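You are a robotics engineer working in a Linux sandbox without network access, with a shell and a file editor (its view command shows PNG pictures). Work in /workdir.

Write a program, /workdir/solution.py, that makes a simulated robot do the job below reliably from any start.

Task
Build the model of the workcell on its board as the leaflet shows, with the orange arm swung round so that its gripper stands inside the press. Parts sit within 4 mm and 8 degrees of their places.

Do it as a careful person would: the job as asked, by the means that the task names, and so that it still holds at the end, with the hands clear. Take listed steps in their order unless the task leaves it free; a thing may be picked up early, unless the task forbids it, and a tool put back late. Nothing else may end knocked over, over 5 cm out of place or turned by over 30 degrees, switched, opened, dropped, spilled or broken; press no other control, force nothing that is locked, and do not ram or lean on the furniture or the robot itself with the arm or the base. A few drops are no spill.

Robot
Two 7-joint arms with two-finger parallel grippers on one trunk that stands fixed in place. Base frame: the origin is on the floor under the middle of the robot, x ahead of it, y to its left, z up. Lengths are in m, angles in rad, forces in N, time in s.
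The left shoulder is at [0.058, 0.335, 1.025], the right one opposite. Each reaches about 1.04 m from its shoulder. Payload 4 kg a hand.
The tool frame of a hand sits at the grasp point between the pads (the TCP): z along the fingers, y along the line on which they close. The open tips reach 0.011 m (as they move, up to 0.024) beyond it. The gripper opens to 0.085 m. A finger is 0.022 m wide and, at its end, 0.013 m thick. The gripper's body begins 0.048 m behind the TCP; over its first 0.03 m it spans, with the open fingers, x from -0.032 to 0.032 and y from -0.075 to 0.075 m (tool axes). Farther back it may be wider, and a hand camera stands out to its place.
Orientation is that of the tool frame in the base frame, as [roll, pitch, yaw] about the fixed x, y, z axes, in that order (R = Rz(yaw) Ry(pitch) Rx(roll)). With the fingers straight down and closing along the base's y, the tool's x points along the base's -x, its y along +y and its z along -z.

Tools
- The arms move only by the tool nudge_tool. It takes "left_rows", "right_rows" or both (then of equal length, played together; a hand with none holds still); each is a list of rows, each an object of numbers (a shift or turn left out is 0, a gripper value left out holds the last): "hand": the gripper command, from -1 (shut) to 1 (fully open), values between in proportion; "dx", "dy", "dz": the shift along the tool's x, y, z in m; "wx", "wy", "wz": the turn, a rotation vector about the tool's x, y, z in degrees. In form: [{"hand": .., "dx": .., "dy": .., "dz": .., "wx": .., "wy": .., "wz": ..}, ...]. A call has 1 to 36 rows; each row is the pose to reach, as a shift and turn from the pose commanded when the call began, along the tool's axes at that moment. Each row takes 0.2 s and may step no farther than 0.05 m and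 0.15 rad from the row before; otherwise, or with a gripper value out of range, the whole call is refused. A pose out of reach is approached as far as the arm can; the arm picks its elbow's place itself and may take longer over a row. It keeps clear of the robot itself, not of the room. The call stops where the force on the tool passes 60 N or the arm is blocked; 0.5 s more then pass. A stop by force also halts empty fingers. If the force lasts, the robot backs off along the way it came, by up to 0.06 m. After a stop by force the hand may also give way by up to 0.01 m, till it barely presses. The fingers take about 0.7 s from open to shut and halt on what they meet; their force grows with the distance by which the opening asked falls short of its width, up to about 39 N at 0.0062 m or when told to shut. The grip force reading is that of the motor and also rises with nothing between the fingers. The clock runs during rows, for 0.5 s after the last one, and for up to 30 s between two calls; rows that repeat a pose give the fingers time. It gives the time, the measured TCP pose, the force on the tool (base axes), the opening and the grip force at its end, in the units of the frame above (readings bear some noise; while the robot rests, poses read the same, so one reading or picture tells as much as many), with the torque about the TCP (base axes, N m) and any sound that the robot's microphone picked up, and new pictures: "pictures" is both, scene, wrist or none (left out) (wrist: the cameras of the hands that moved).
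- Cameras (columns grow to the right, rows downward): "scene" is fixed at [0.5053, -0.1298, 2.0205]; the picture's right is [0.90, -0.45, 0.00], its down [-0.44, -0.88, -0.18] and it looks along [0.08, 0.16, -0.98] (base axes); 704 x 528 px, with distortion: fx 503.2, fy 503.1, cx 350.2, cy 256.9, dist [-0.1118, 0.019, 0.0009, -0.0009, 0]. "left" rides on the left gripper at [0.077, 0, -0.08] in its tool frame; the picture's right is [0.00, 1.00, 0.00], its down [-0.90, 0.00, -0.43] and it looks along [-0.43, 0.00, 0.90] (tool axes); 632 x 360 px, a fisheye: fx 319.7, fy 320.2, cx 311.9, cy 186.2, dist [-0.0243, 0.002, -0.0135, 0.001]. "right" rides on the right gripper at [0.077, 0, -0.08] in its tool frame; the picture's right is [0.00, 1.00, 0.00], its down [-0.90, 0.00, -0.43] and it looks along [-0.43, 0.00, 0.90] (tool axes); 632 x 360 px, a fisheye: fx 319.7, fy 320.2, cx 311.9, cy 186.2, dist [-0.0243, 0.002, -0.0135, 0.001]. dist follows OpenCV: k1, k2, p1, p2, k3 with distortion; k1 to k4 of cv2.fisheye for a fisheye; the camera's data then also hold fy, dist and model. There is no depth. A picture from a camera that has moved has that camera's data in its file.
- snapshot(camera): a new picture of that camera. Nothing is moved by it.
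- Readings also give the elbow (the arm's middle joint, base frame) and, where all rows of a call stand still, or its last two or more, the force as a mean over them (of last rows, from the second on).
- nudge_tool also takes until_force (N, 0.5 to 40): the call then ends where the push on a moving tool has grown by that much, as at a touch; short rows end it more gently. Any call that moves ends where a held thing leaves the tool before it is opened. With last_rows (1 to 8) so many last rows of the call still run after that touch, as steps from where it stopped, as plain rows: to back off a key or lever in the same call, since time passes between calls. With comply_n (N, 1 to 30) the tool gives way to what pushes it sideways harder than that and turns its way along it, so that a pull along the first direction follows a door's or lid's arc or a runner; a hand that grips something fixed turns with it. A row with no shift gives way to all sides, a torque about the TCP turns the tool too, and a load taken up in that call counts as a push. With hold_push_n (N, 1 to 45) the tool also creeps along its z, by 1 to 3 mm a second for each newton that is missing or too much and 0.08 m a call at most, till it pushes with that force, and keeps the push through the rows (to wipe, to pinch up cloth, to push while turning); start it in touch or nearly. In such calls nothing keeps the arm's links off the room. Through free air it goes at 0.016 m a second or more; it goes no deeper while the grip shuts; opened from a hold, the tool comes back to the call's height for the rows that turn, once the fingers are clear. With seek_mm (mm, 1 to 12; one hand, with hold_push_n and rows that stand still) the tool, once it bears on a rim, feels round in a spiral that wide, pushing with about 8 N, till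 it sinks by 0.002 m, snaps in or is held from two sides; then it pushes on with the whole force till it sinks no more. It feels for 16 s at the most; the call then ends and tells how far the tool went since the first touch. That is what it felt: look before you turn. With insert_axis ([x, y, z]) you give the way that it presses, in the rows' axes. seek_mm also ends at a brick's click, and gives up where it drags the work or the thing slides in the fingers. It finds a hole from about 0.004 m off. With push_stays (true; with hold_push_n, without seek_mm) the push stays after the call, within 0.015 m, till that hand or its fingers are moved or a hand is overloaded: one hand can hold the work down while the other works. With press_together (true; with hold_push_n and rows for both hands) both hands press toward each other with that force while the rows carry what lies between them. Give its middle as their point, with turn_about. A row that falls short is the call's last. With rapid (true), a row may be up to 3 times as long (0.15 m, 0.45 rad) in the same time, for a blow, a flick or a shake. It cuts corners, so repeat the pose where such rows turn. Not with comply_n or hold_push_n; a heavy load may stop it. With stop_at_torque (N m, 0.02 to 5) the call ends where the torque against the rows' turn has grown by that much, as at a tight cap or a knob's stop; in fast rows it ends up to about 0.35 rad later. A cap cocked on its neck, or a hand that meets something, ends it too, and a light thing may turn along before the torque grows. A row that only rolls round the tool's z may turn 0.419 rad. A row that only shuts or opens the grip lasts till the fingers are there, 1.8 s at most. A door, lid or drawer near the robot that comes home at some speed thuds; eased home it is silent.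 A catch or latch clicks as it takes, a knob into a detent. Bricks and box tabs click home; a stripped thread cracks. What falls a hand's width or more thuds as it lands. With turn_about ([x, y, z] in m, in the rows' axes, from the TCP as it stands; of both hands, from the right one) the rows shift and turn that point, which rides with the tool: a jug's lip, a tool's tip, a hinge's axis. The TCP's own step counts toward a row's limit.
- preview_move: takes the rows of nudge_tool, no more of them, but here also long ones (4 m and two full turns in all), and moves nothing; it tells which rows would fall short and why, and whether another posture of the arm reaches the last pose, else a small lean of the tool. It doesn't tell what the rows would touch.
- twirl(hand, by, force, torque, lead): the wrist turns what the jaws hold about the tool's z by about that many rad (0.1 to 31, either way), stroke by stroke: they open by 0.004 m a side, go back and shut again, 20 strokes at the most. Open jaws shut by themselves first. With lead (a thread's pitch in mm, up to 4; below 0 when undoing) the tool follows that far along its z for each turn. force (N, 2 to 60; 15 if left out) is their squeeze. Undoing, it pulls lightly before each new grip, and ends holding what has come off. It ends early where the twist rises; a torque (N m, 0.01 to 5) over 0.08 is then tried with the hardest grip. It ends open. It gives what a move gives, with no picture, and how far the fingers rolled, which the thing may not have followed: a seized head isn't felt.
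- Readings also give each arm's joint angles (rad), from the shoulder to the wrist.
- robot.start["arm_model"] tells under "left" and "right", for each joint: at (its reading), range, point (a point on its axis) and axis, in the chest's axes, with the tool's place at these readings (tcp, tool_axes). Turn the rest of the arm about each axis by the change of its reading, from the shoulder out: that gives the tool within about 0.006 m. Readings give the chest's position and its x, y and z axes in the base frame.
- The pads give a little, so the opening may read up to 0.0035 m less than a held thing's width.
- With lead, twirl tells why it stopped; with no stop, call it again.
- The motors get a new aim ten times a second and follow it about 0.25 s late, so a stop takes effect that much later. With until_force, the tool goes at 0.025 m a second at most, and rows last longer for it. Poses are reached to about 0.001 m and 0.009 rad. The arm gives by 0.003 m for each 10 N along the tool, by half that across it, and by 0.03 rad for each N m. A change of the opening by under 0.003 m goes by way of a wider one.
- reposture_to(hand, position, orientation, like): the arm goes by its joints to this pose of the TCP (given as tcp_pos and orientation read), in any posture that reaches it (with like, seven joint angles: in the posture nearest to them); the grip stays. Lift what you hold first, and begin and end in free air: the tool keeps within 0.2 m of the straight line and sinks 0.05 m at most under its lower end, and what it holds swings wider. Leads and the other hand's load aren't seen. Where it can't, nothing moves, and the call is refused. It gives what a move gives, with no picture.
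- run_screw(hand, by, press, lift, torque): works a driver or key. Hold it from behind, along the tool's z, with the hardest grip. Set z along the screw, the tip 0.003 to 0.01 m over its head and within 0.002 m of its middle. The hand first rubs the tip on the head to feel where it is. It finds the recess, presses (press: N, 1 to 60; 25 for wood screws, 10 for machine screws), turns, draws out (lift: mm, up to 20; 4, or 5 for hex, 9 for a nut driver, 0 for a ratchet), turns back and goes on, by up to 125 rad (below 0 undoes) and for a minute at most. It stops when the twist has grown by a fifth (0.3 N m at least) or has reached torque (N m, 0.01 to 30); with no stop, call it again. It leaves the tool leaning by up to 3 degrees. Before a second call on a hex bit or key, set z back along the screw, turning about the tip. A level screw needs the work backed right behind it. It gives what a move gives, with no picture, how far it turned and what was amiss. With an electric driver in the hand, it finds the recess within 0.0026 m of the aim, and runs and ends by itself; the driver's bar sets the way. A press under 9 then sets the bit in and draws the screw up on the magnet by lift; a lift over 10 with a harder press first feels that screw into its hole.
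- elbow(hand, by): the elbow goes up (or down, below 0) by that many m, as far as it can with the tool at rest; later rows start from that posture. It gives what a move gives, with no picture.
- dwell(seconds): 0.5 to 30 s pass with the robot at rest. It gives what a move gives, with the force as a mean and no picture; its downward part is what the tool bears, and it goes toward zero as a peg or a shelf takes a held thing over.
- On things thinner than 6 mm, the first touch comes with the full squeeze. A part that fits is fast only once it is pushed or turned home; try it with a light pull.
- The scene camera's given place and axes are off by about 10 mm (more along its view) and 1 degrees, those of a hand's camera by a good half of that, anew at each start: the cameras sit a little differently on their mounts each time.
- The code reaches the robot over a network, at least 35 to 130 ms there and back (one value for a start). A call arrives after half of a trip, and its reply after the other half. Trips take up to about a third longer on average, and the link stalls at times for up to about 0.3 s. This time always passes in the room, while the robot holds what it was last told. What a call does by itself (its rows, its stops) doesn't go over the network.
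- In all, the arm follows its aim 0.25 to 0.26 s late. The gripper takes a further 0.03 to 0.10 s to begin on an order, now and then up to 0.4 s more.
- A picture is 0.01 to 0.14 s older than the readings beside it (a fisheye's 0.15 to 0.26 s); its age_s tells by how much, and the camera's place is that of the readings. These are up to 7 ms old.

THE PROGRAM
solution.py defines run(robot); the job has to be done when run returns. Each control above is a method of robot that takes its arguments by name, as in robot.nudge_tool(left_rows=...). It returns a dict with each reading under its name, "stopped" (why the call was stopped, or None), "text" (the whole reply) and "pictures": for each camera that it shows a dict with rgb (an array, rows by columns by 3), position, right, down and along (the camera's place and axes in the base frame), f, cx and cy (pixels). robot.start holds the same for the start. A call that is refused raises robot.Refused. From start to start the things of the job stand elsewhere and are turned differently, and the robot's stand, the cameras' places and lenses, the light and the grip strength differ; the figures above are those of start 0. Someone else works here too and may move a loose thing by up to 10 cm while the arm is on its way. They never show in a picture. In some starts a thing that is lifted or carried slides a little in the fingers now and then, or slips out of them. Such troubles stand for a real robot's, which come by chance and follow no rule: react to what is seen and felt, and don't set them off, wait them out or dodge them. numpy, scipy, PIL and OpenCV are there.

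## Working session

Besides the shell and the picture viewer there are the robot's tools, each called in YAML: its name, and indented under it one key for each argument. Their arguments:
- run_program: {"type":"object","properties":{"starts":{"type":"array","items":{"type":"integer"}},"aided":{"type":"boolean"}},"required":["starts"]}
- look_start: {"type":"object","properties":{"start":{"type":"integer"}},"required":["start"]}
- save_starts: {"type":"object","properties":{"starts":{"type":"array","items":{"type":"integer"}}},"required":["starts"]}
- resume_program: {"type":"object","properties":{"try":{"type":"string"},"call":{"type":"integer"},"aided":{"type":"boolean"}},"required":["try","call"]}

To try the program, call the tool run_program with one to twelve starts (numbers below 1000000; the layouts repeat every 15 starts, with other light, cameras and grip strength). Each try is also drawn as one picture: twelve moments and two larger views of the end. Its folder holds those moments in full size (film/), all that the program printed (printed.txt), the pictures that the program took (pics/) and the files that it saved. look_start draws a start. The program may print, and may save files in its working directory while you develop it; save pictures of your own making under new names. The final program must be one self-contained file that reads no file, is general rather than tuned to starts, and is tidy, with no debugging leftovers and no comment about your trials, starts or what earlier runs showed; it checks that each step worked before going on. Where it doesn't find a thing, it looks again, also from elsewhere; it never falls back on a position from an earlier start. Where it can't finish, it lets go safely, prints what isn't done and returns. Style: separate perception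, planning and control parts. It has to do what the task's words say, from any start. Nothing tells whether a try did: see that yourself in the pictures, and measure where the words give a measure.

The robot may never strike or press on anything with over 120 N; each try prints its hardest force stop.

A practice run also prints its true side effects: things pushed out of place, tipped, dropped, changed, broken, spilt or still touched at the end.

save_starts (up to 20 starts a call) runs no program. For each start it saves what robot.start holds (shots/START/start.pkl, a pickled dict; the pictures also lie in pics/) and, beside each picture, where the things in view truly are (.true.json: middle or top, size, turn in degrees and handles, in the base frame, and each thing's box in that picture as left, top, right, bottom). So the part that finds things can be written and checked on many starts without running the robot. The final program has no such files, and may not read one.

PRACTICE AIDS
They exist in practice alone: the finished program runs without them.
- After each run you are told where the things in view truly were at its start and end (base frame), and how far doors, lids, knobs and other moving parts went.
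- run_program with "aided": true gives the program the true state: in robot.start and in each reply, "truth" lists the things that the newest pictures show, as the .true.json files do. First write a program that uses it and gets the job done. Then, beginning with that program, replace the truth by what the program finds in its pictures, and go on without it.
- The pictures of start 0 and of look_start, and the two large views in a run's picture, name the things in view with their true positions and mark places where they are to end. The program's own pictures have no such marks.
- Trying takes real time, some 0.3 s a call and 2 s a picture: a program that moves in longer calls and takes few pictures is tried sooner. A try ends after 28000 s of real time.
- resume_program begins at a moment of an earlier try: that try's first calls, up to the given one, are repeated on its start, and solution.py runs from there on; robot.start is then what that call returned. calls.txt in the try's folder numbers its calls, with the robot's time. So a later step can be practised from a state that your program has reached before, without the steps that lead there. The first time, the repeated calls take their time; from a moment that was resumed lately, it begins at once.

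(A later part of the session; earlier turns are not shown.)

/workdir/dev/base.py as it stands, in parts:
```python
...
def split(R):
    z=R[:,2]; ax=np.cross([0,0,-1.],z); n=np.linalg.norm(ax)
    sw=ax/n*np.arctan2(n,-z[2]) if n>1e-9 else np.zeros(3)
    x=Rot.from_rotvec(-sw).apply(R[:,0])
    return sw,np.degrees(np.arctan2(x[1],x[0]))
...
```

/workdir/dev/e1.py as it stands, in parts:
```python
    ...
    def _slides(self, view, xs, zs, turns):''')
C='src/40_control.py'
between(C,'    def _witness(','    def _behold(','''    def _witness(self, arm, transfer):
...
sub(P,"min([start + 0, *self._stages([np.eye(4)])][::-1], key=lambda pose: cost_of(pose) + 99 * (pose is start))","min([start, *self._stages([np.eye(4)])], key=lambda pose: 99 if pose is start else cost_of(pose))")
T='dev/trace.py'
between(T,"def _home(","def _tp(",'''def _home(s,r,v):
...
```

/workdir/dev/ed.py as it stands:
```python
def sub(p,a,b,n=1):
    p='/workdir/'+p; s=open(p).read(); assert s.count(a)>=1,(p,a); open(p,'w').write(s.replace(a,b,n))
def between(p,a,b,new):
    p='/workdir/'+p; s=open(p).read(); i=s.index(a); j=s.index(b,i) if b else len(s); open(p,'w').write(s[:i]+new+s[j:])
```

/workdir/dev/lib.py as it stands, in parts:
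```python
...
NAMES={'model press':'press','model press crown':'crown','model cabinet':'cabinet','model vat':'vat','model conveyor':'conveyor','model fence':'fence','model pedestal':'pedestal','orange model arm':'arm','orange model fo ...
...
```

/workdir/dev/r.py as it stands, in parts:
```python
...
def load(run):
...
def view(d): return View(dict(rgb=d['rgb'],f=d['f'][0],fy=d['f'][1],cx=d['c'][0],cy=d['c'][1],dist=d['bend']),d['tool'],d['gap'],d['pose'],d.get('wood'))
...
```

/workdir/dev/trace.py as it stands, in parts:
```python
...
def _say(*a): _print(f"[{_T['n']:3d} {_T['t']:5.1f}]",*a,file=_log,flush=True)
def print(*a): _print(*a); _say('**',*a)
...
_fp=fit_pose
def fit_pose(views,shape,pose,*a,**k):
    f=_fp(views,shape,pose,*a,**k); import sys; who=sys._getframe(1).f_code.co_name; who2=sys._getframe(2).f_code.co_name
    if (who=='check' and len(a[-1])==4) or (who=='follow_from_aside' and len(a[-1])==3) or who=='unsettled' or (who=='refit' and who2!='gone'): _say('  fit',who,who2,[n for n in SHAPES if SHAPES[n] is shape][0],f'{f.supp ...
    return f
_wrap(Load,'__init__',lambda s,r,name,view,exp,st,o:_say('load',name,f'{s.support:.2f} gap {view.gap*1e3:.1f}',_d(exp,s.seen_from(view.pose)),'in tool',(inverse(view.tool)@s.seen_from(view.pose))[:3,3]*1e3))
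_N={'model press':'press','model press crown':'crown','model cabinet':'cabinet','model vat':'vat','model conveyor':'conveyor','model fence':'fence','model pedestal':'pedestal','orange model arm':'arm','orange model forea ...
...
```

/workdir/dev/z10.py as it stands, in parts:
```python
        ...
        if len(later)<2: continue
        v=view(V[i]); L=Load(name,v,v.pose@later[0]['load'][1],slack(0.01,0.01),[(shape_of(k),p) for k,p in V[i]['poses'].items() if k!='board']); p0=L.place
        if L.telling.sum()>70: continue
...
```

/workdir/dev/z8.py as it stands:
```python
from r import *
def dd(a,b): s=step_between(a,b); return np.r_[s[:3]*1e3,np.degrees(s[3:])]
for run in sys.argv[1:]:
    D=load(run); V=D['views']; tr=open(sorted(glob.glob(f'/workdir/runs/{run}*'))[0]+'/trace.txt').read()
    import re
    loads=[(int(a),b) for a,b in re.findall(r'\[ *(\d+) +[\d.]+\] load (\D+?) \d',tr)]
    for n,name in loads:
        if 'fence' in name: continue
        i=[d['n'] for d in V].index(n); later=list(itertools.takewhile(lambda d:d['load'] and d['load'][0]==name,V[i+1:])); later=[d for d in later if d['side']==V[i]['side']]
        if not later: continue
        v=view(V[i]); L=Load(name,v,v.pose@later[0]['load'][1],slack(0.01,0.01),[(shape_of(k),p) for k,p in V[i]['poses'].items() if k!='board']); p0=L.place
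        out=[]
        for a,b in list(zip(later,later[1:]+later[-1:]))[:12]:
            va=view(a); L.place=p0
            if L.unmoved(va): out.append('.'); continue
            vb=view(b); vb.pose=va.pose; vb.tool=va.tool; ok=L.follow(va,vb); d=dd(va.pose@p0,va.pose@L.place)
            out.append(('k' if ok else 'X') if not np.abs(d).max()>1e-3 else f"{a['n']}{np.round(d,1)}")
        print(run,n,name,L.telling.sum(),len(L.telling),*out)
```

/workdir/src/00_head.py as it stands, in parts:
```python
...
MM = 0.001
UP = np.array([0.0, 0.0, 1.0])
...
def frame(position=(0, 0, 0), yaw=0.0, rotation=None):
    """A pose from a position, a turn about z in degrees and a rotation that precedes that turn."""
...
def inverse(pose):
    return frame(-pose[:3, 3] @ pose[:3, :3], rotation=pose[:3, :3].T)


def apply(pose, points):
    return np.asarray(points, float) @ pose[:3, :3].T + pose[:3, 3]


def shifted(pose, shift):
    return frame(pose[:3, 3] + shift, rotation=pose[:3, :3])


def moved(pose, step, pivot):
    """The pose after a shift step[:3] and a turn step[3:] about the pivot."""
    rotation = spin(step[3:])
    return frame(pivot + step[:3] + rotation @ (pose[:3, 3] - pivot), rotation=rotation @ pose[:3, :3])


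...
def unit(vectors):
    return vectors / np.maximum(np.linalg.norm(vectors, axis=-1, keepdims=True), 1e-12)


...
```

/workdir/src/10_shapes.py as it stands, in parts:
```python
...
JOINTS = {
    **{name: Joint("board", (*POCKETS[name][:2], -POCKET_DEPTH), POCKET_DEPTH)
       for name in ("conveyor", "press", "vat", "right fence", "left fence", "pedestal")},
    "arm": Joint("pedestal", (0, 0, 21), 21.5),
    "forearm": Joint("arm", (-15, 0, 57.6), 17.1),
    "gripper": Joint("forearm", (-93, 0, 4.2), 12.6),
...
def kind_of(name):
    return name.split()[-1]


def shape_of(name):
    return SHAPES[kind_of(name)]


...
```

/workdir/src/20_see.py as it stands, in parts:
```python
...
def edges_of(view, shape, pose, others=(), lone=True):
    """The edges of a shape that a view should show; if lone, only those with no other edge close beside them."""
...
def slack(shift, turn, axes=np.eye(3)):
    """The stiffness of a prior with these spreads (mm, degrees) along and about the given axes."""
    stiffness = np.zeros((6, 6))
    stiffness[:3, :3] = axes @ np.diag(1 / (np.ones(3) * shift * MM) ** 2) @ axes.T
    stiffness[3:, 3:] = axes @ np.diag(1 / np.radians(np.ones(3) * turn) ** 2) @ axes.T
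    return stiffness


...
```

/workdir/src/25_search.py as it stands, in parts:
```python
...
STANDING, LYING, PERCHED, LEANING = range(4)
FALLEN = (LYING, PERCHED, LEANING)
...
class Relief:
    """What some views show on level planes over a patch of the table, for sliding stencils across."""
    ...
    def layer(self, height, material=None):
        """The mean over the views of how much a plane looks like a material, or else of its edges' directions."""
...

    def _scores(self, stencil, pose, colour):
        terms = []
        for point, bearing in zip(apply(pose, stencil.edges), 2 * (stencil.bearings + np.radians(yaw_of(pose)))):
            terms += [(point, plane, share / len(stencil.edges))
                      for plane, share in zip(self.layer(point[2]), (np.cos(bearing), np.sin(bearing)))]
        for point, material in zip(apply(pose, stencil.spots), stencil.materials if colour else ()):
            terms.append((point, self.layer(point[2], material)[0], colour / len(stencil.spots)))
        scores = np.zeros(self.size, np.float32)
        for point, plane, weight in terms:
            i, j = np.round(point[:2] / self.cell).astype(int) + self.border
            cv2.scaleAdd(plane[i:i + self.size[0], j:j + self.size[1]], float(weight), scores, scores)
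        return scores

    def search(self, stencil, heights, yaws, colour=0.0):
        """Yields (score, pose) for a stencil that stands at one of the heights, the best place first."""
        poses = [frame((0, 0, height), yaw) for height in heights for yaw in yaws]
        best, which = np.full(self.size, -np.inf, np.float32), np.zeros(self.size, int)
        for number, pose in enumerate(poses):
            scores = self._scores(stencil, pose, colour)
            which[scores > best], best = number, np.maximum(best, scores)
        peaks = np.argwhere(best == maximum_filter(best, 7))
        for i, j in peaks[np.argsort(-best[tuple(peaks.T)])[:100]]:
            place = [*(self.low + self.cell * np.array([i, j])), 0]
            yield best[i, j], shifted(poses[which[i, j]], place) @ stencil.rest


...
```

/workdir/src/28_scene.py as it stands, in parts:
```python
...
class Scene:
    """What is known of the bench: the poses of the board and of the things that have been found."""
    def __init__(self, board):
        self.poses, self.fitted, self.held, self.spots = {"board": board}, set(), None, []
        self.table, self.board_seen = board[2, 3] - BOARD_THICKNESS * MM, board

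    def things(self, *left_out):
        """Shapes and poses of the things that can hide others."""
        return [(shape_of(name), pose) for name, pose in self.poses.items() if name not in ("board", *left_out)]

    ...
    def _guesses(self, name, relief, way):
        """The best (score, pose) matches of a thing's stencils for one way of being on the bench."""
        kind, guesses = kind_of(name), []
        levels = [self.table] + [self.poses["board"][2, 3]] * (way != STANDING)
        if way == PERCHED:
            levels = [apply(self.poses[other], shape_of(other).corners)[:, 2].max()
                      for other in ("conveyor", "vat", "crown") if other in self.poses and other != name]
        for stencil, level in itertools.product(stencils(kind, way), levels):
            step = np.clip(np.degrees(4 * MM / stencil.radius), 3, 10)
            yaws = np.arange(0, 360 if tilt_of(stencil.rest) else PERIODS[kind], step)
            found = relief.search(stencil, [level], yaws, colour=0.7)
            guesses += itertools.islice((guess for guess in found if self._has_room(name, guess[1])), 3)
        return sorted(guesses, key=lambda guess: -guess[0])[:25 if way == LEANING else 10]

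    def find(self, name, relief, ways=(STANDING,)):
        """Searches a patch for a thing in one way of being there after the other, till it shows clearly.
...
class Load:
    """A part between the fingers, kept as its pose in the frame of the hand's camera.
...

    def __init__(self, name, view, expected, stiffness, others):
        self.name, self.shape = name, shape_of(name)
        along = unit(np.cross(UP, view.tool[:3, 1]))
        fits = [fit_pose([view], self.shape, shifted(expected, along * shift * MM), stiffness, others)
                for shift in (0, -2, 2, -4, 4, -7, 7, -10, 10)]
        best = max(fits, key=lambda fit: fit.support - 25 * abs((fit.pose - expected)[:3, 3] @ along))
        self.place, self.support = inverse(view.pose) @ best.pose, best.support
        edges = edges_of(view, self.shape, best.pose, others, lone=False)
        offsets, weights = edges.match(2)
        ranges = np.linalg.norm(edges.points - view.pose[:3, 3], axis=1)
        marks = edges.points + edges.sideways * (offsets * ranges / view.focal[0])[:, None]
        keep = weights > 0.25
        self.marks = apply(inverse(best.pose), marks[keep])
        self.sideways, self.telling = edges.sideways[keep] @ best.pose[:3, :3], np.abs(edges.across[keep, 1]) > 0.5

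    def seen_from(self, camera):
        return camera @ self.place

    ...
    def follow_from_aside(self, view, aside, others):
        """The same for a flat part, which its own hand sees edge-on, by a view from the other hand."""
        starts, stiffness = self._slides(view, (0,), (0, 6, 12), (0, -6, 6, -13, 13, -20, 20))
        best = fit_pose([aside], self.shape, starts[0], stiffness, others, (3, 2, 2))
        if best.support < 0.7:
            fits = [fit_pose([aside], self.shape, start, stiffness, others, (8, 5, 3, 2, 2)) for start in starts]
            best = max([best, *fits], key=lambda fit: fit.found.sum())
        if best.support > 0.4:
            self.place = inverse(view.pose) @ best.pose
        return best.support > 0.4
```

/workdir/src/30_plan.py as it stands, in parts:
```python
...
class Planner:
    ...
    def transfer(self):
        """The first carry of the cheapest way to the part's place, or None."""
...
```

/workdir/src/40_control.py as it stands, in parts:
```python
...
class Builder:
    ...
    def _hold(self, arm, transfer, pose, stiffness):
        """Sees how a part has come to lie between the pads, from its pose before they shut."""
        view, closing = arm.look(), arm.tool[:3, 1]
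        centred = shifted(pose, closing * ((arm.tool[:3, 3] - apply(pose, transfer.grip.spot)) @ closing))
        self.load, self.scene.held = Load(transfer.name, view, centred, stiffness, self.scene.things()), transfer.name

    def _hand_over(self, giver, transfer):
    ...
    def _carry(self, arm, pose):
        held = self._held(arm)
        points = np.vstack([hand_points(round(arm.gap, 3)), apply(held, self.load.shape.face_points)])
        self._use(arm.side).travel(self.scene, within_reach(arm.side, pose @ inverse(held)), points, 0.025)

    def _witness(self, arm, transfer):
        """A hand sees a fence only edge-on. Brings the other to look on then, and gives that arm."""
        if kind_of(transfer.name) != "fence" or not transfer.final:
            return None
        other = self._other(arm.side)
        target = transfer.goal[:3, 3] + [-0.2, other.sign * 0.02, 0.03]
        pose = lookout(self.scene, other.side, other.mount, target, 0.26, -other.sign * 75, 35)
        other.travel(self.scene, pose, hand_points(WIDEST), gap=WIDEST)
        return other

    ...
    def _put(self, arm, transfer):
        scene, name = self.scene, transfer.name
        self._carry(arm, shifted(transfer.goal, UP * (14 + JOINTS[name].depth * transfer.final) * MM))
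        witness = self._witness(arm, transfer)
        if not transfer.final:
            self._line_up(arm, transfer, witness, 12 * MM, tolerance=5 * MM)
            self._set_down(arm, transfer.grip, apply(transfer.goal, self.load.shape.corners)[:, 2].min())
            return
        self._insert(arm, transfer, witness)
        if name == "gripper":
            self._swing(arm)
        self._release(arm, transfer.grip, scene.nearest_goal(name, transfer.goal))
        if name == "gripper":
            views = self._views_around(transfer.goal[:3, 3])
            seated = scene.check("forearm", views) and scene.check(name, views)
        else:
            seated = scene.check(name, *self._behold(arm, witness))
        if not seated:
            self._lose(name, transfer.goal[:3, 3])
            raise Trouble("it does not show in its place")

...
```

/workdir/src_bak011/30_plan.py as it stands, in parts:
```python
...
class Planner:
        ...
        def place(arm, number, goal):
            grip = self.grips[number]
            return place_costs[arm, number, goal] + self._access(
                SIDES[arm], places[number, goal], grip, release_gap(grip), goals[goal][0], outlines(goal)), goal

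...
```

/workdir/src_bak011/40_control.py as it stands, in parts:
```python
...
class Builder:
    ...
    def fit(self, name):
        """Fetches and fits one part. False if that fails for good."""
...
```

```bash
cd /workdir/dev; cat y3.py | head -20; cat > z11.py <<'E'
from r import *
import cProfile,pstats
D=load('027_start65')
last=None
for d in D['views']:
    t=[(np.round(x['centre'],3).tolist(),x['tilt']) for x in d['truth'] or () if 'fence' in x['name']]
    if 140<d['n']<430 and t!=last and any(x[0][1]<0.07 for x in t) and [x for x in t if x[0][1]<0.07]!=[x for x in last or () if x[0][1]<0.07]: print(d['n'],t)
    last=t
ds=[d for d in D['views'] if 406<d['n']<=415]+[d for d in D['views'] if 400<d['n']<=406]
s=Scene(ds[0]['poses']['board']); s.poses=dict(ds[0]['poses']); vs=[view(d) for d in ds]; place=apply(s.poses['arm'],shape_of('arm').middle)
pr=cProfile.Profile(); pr.enable(); t=time.time()
s.find('arm',Relief(vs,place[:2]-0.025,place[:2]+0.025,0.12),FALLEN); pr.disable(); print(time.time()-t,s.poses['arm'][:3,3])
pstats.Stats(pr).sort_stats('cumtime').print_stats(12)
E
python z11.py | cut -c1-150 | grep -v "^$"
```

```text
from b1 import *
def scene_at(run,n,name):
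    D=load(run); d=[d for d in D['views'] if d['n']<=n and d['poses'] and name in d['poses']][-1]; s=scene_of(d)
    ref=[d for d in D['views'] if d['poses']][0]['poses']; s.spots=[np.r_[apply(p,shape_of(k).middle)[:2],s.table] for k,p in ref.items() if k in JOINTS]
    c=np.vstack([apply(p,shape_of(k).corners) for k,p in ref.items() if k!='leaflet'])[:,:2]; s.extent=c.min(0)+.02,c.max(0)-.02
    s.fitted={k for k in JOINTS if k in s.poses and JOINTS[k].base in s.poses and (k not in SAGS or 'pedestal' in s.poses) and np.linalg.norm(s.goal(k)[:3,3]-s.poses[k][:3,3])<0.005}
    return s
if __name__=='__main__':
  for run,n,name in [('023_start51',440,'left fence'),('023_start52',477,'left fence'),('023_start52',498,'left fence'),('023_start53',388,'right fence'),('023_start54',382,'right fence'),('023_start54',435,'right fence'),('022_start50',222,'right fence')][int(sys.argv[1])::2]:
    s=scene_at(run,n,name); t=time.time(); P=Planner(s,name); c=0; t1=time.time()-t; t=time.time(); d=P.drag()
    print(run,n,s.poses[name][:3,3],s.poses[name][:3,2],'leaflet',s.poses['leaflet'][:2,3],round(yaw_of(s.poses['leaflet'])),f'transfer {c:.1f} {t1:.0f}s drag {P.cost:.1f} {time.time()-t:.0f}s',d and (d.side,d.tool[:3,3],round(np.degrees(np.arccos(-d.tool[2,2]))),d.shifts[-1],len(d.shifts)))
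142 [([0.844, 0.285, 0.79], 0), ([0.78, 0.04, 0.796], 0)]
159 [([0.779, 0.126, 0.819], 0), ([0.802, 0.04, 0.794], 28)]
161 [([0.779, 0.126, 0.819], 0), ([0.802, 0.04, 0.793], 29)]
164 [([0.781, 0.127, 0.814], 6), ([0.805, 0.04, 0.792], 34)]
166 [([0.781, 0.127, 0.814], 6), ([0.805, 0.04, 0.791], 34)]
169 [([0.781, 0.129, 0.812], 8), ([0.813, 0.039, 0.783], 50)]
171 [([0.781, 0.129, 0.812], 8), ([0.813, 0.039, 0.783], 51)]
174 [([0.78, 0.13, 0.812], 8), ([0.814, 0.039, 0.781], 54)]
179 [([0.775, 0.13, 0.81], 8), ([0.818, 0.039, 0.774], 67)]
187 [([0.777, 0.138, 0.81], 5), ([0.821, 0.039, 0.754], 103)]
216 [([0.783, 0.102, 0.808], 20), ([0.819, 0.022, 0.754], 102)]
403 [([0.78, 0.144, 0.796], 0), ([0.82, 0.022, 0.754], 102)]
236.22086262702942 [ 0.64 -0.15  0.76]
         47956377 function calls in 236.220 seconds
   Ordered by: cumulative time
   List reduced from 261 to 12 due to restriction <12>
   ncalls  tottime  percall  cumtime  percall filename:lineno(function)
        1    0.004    0.004  236.220  236.220 /workdir/src/28_scene.py:115(find)
        3    0.035    0.012  194.416   64.805 /workdir/src/28_scene.py:101(_guesses)
     1188    0.026    0.000  188.427    0.159 /workdir/src/28_scene.py:112(<genexpr>)
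     1554    3.553    0.002  184.417    0.119 /workdir/src/25_search.py:105(search)
    25997   94.561    0.004  180.063    0.007 /workdir/src/25_search.py:92(_scores)
       46    0.002    0.000   39.442    0.857 /workdir/src/20_see.py:183(fit_pose)
       46    0.041    0.001   39.440    0.857 /workdir/src/20_see.py:171(fit_edges)
      234    0.026    0.000   35.751    0.153 /workdir/src/20_see.py:184(<lambda>)
      936    1.030    0.001   35.725    0.038 /workdir/src/20_see.py:112(edges_of)
    24900   10.057    0.000   34.777    0.001 /workdir/src/10_shapes.py:151(cast)
  4679460   26.637    0.000   26.637    0.000 {scaleAdd}
```

```bash
cd /workdir/dev; grep -h "PLAN.* fence.*w4 " ../runs/0[12]*/trace.txt | grep -o "tw[-0-9]*" | sort | uniq -c | tr '\n' ' '; echo; cat > z12.py <<'E'
from r import *
import re
for f in sorted(glob.glob('/workdir/runs/0[12]*/trace.txt')):
    tw=None; got=False; out=[]
    for l in open(f):
        m=re.search(r'PLAN (\w+) fence.*? w4 s\[ *(-?\d+).*? tw(-?\d+).*final True$',l)
        if m and '=>' not in l: tw=(int(m.group(2)),int(m.group(3)))
        m=re.search(r'measure .* ERR \[(.*?)\]',l)
        if m and tw:
            if abs(tw[1])>=20: print(tw,m.group(1).split()[1],end='; ')
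            tw=None
print()
D=load('027_start65'); V=D['views']
for n in (121,153):
    d=[x for x in V if x['n']>=n][0]; nx=[x for x in V if x['n']>d['n']][0]; v=view(d); P=v.pose@nx['load'][1]; sh=shape_of('fence'); along=unit(np.cross(UP,v.tool[:3,1]))
    others=[(shape_of(k),p) for k,p in d['poses'].items() if k!='board']
    print(d['n'],[(s,round(float(f.support),2),round(float((f.pose-P)[:3,3]@along*1e3),1)) for s in range(-24,25,3) for f in [fit_pose([v],sh,shifted(P,along*s*MM),slack([2,2,.7],[.2,.2,1.5]),others)]])
E
python z12.py
```

```text
      4 tw-10      15 tw-20      66 tw0      12 tw10       4 tw20      16 tw30       8 tw40       7 tw50       2 tw60 
(15, -20) -0.33; (0, 30) 0.02; (-15, 30) 0.43; (-15, 30) 1.02; (-15, 30) -0.35; (-15, 30) 5.61; (15, 50) 6.14; (15, -20) 2.55; (0, 30) 2.24; (-15, 30) 0.98; (0, 50) 0.59; (0, 40) -0.67; (15, -20) 0.12; (-15, 30) -0.28; (-15, 20) -0.06; (-15, 30) 0.33; (-15, 20) 0.08; (15, 50) 0.43; (-15, 30) -0.53; (15, 50) -0.49; (-15, 40) -0.56; (15, -20) -0.09; (15, 40) -0.23; (15, -20) -0.85; (0, 30) -0.6; (-15, 30) 0.16; (-15, 20) -1.; (0, 50) -1.13; (-15, 30) 0.55; (-15, 30) 0.28; (-15, 60) 16.46; (15, -20) -0.06; (-15, 40) 0.61; (15, -20) -0.47; (0, 40) -0.69; (0, 40) -1.01; 
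123 [(-24, 0.71, -23.9), (-21, 0.7, -20.9), (-18, 0.75, -17.9), (-15, 0.68, -15.5), (-12, 0.72, -12.1), (-9, 0.79, -9.0), (-6, 0.96, -5.1), (-3, 0.89, -2.9), (0, 1.0, 0.1), (3, 0.85, 2.8), (6, 0.78, 5.5), (9, 0.75, 9.2), (12, 0.75, 11.4), (15, 0.7, 14.6), (18, 0.68, 17.9), (21, 0.62, 21.4), (24, 0.61, 23.0)]
153 [(-24, 0.68, -24.0), (-21, 0.55, -21.0), (-18, 0.58, -18.0), (-15, 0.58, -15.0), (-12, 0.6, -12.0), (-9, 0.7, -9.0), (-6, 0.62, -7.2), (-3, 0.66, -3.0), (0, 0.66, 0.0), (3, 0.66, 3.0), (6, 0.67, 6.1), (9, 0.74, 8.6), (12, 0.81, 13.6), (15, 0.79, 13.8), (18, 0.87, 18.9), (21, 0.87, 19.1), (24, 0.75, 24.1)]
```

```bash
cd /workdir/dev; PYTHONPATH=. python - <<'E'
from ed import *
between('src/25_search.py','    def _scores(','        peaks = np.argwhere','''    def _scores(self, stencil, height, yaws, colour):
        """Yields a pose and the stencil's scores all over the patch, for one turn after the other."""
        planes = [self.layer(height + z)[part] for part in (0, 1) for z in stencil.edges[:, 2]]
        if colour:
            planes += [self.layer(height + z, stuff)[0] for z, stuff in zip(stencil.spots[:, 2], stencil.materials)]
        points, (rows, columns) = np.vstack([stencil.edges, stencil.edges, stencil.spots]), self.size.tolist()
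        for yaw in yaws:
            pose, bearings = frame(height * UP, yaw), 2 * (stencil.bearings + np.radians(yaw))
            weights = np.r_[np.cos(bearings) / len(bearings), np.sin(bearings) / len(bearings),
                            np.full(len(stencil.spots), colour) / len(stencil.spots)]
            corners = np.round(apply(pose, points)[:, :2] / self.cell).astype(int) + self.border
            scores = np.zeros(self.size, np.float32)
            for plane, weight, (i, j) in zip(planes, weights.tolist(), corners.tolist()):
                cv2.scaleAdd(plane[i:i + rows, j:j + columns], weight, scores, scores)
            yield pose, scores

    def search(self, stencil, heights, yaws, colour=0.0):
        """Yields (score, pose) for a stencil that stands at one of the heights, the best place first."""
        poses, best, which = [], np.full(self.size, -np.inf, np.float32), np.zeros(self.size, int)
        for height in heights:
            for pose, scores in self._scores(stencil, height, yaws, colour):
                which[scores > best], best = len(poses), np.maximum(best, scores)
                poses.append(pose)
''')
sub('src/28_scene.py','''            step = np.clip(np.degrees(4 * MM / stencil.radius), 3, 10)
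''','''            step = np.clip(np.degrees((6 if way == LEANING else 4) * MM / stencil.radius), 3, 10)
''')
between('src/28_scene.py','    def __init__(self, name, view, expected','        edges = edges_of(view, self.shape, best.pose','''    def __init__(self, name, view, expected, twist, stiffness, others):
        """The more the closing pads have had to twist the part, the farther it may have slid along them."""
        self.name, self.shape = name, shape_of(name)
        along, count = unit(np.cross(UP, view.tool[:3, 1])), 4 + int(abs(twist) / 12)
        fits = [fit_pose([view], self.shape, shifted(expected, along * number * 2.5 * MM), stiffness, others)
                for number in range(-count, count + 1)]
        best = max(fits, key=lambda fit: fit.support - abs((fit.pose - expected)[:3, 3] @ along) * 250 / (10 + abs(twist)))
        self.place = inverse(view.pose) @ best.pose
''')
sub('src/28_scene.py','''        if best.support < 0.7:
            fits = [fit_pose([aside]''','''        if best.support < 0.7:
            starts += [starts[0] @ frame((x * MM, 0, 0)) for x in (-24, -16, -8, 8, 16, 24)]
            fits = [fit_pose([aside]''')
sub('src/40_control.py','''        self.load, self.scene.held = Load(transfer.name, view, centred, stiffness, self.scene.things()), transfer.name
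''','''        self.load = Load(transfer.name, view, centred, transfer.twist, stiffness, self.scene.things())
        self.scene.held = transfer.name
''')
sub('src/40_control.py','''        self._carry(arm, shifted(transfer.goal, UP * (14 + JOINTS[name].depth * transfer.final) * MM))
        witness = self._witness(arm, transfer)
''','''        hover = shifted(transfer.goal, UP * (14 + JOINTS[name].depth * transfer.final) * MM)
        edge_on = kind_of(name) == "fence" and transfer.final
        # A fence comes down in front of its row: till the other hand has seen it, it might catch its neighbour.
        self._carry(arm, shifted(hover, -0.025 * edge_on * scene.poses["board"][:3, 1]))
        witness = self._witness(arm, transfer) if edge_on else None
''')
sub('src/40_control.py','''        """A hand sees a fence only edge-on. Brings the other to look on then, and gives that arm."""
        if kind_of(transfer.name) != "fence" or not transfer.final:
            return None
''','''        """A hand sees a fence only edge-on. Brings the other to look on, and gives that arm."""
''')
sub('dev/trace.py',"lambda s,r,name,view,exp,st,o:_say('load',name,f'{s.support:.2f} gap","lambda s,r,name,view,exp,tw,st,o:_say('load',name,f'{_fp([view],s.shape,s.seen_from(view.pose),slack(.05,.05),o,(2,)).support:.2f} gap")
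E
sed -i 's/,slack(0.01,0.01),/,0,slack(0.01,0.01),/' z8.py z9.py z10.py; sed -i '/^last=None/,/^    last=t/d' z11.py; python z11.py | cut -c1-150 | grep -v "^$" | head -12 & cat > z13.py <<'E'
from r import *
import re
for f in sorted(glob.glob('/workdir/runs/02[6-9]*/trace.txt')):
    run=f.split('/')[3]; tr=open(f).read(); D=None
    for m in re.finditer(r'PLAN ([a-z ]+?) (?:left|right) c[\d.]+ w\d+ s\[.*?\] tw(-?\d+) .*\n(?:.*\n){1,4}?\[ *(\d+) +[\d.]+\] load .* gap [\d.]+ \[(.*?)\]',tr):
        name,tw,n,d=m.group(1),int(m.group(2)),int(m.group(3)),np.array(m.group(4).split(),float)
        if tw==0: continue
        D=D or load(run); V=D['views']; i=[x['n'] for x in V].index(n); v=view(V[i])
        if not V[i+1]['load']: continue
        old=v.pose@V[i+1]['load'][1]; exp=moved(old,-np.r_[d[:3]*MM,np.radians(d[3:])],old[:3,3])
        L=Load(name,v,exp,tw,slack([2,2,.7],[.2,.2,1.5]),[(shape_of(k),p) for k,p in V[i]['poses'].items() if k!='board'])
        al=unit(np.cross(UP,v.tool[:3,1])); t=[t for t in V[i]['truth'] if NAMES.get(t['name'])==kind_of(name)]; e=lambda P:min([round(float((apply(P,L.shape.middle)-x['centre'])@al*1e3),1) for x in t],key=abs,default=None)
        print(run[-2:],name,tw,'exp',e(exp),'old',e(old),'new',e(L.seen_from(v.pose)),end=' | ')
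E
python z13.py; wait
```

```text
64 right fence 30 exp -1.3 old -0.2 new -0.1 | 64 left fence -10 exp -0.7 old -0.3 new -0.5 | 65 left fence 60 exp -18.8 old -18.8 new 0.1 | 66 right fence -20 exp -2.0 old 0.8 new 0.8 | 66 left fence 10 exp 0.4 old 1.0 new 1.9 | 66 gripper -20 exp -3.1 old -1.6 new -1.6 | 67 left fence 10 exp -0.5 old -0.2 new -0.2 | 68 right fence 10 exp 0.4 old -0.6 new -0.6 | 69 right fence -20 exp -0.4 old 0.5 new 0.5 | 69 left fence 40 exp -1.1 old -0.2 new -0.2 | 70 left fence 40 exp -0.9 old -0.1 new -0.1 | 70 gripper -20 exp 0.4 old 0.9 new 0.9 | 78.13435006141663 [ 0.64 -0.15  0.76]
         7986869 function calls in 78.134 seconds
   Ordered by: cumulative time
   List reduced from 262 to 12 due to restriction <12>
   ncalls  tottime  percall  cumtime  percall filename:lineno(function)
        1    0.004    0.004   78.133   78.133 /workdir/src/28_scene.py:115(find)
       46    0.002    0.000   38.273    0.832 /workdir/src/20_see.py:183(fit_pose)
       46    0.039    0.001   38.271    0.832 /workdir/src/20_see.py:171(fit_edges)
        3    0.030    0.010   37.502   12.501 /workdir/src/28_scene.py:101(_guesses)
      234    0.026    0.000   34.799    0.149 /workdir/src/20_see.py:184(<lambda>)
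      936    1.009    0.001   34.773    0.037 /workdir/src/20_see.py:112(edges_of)
    24900    9.762    0.000   33.753    0.001 /workdir/src/10_shapes.py:151(cast)
```

```bash
cd /workdir && ls && wc -l src/* && cat dev/build.sh && ls dev && free -m && df -h . | tail -1
```

```text
dev
old
pics
runs
shots
solution.py
src
src_bak011
src_bak013
src_bak020
src_bak021
src_bak022
src_bak024
start0
v
   104 src/00_head.py
   280 src/10_shapes.py
   200 src/20_see.py
   158 src/25_search.py
   324 src/28_scene.py
   544 src/30_plan.py
   570 src/40_control.py
  2180 total
#!/bin/sh
cd /workdir && cat src/*.py "$@" > solution.py && python -c "import ast;ast.parse(open('solution.py').read())" && wc -l solution.py
b1.py
b2.py
base.py
build.sh
c1.py
c2.py
c3.py
c4.pkl
c4.py
cab.py
cam.py
dims.py
drop.py
e1.py
e2.py
ed.py
fences.py
later.py
lib.py
m1.py
m2.py
meas.py
mess.py
p0.py
p1.py
p2.py
p3.py
p4.py
q1.py
q2.py
q3.py
q4.py
q5.py
r.py
s1.py
s2.py
s3.py
s4.py
s5.py
s6.py
s7.py
s8.py
s9.py
sheet.py
subset.py
t1.py
t2.py
t3.py
t4.py
t5.py
t6.py
t7.py
t8.py
tr.sh
trace.py
u1.py
u2.py
u3.py
u4.py
u5.py
w1.py
w10.py
w2.py
w3.py
w4.py
w5.py
w6.py
w7.py
w8.py
w9.py
x1.py
x_a.py
x_base.py
x_survey.py
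y1.py
y2.py
y3.py
z1.py
z10.py
z11.py
z12.py
z13.py
z2.py
z3.py
z4.py
z5.py
z6.py
z7.py
z8.py
z9.py
               total        used        free      shared  buff/cache   available
Mem:            3987         350        3471          13         389        3637
Swap:              0           0           0
/dev/vda        252G  2.8G   79G   4% /
```

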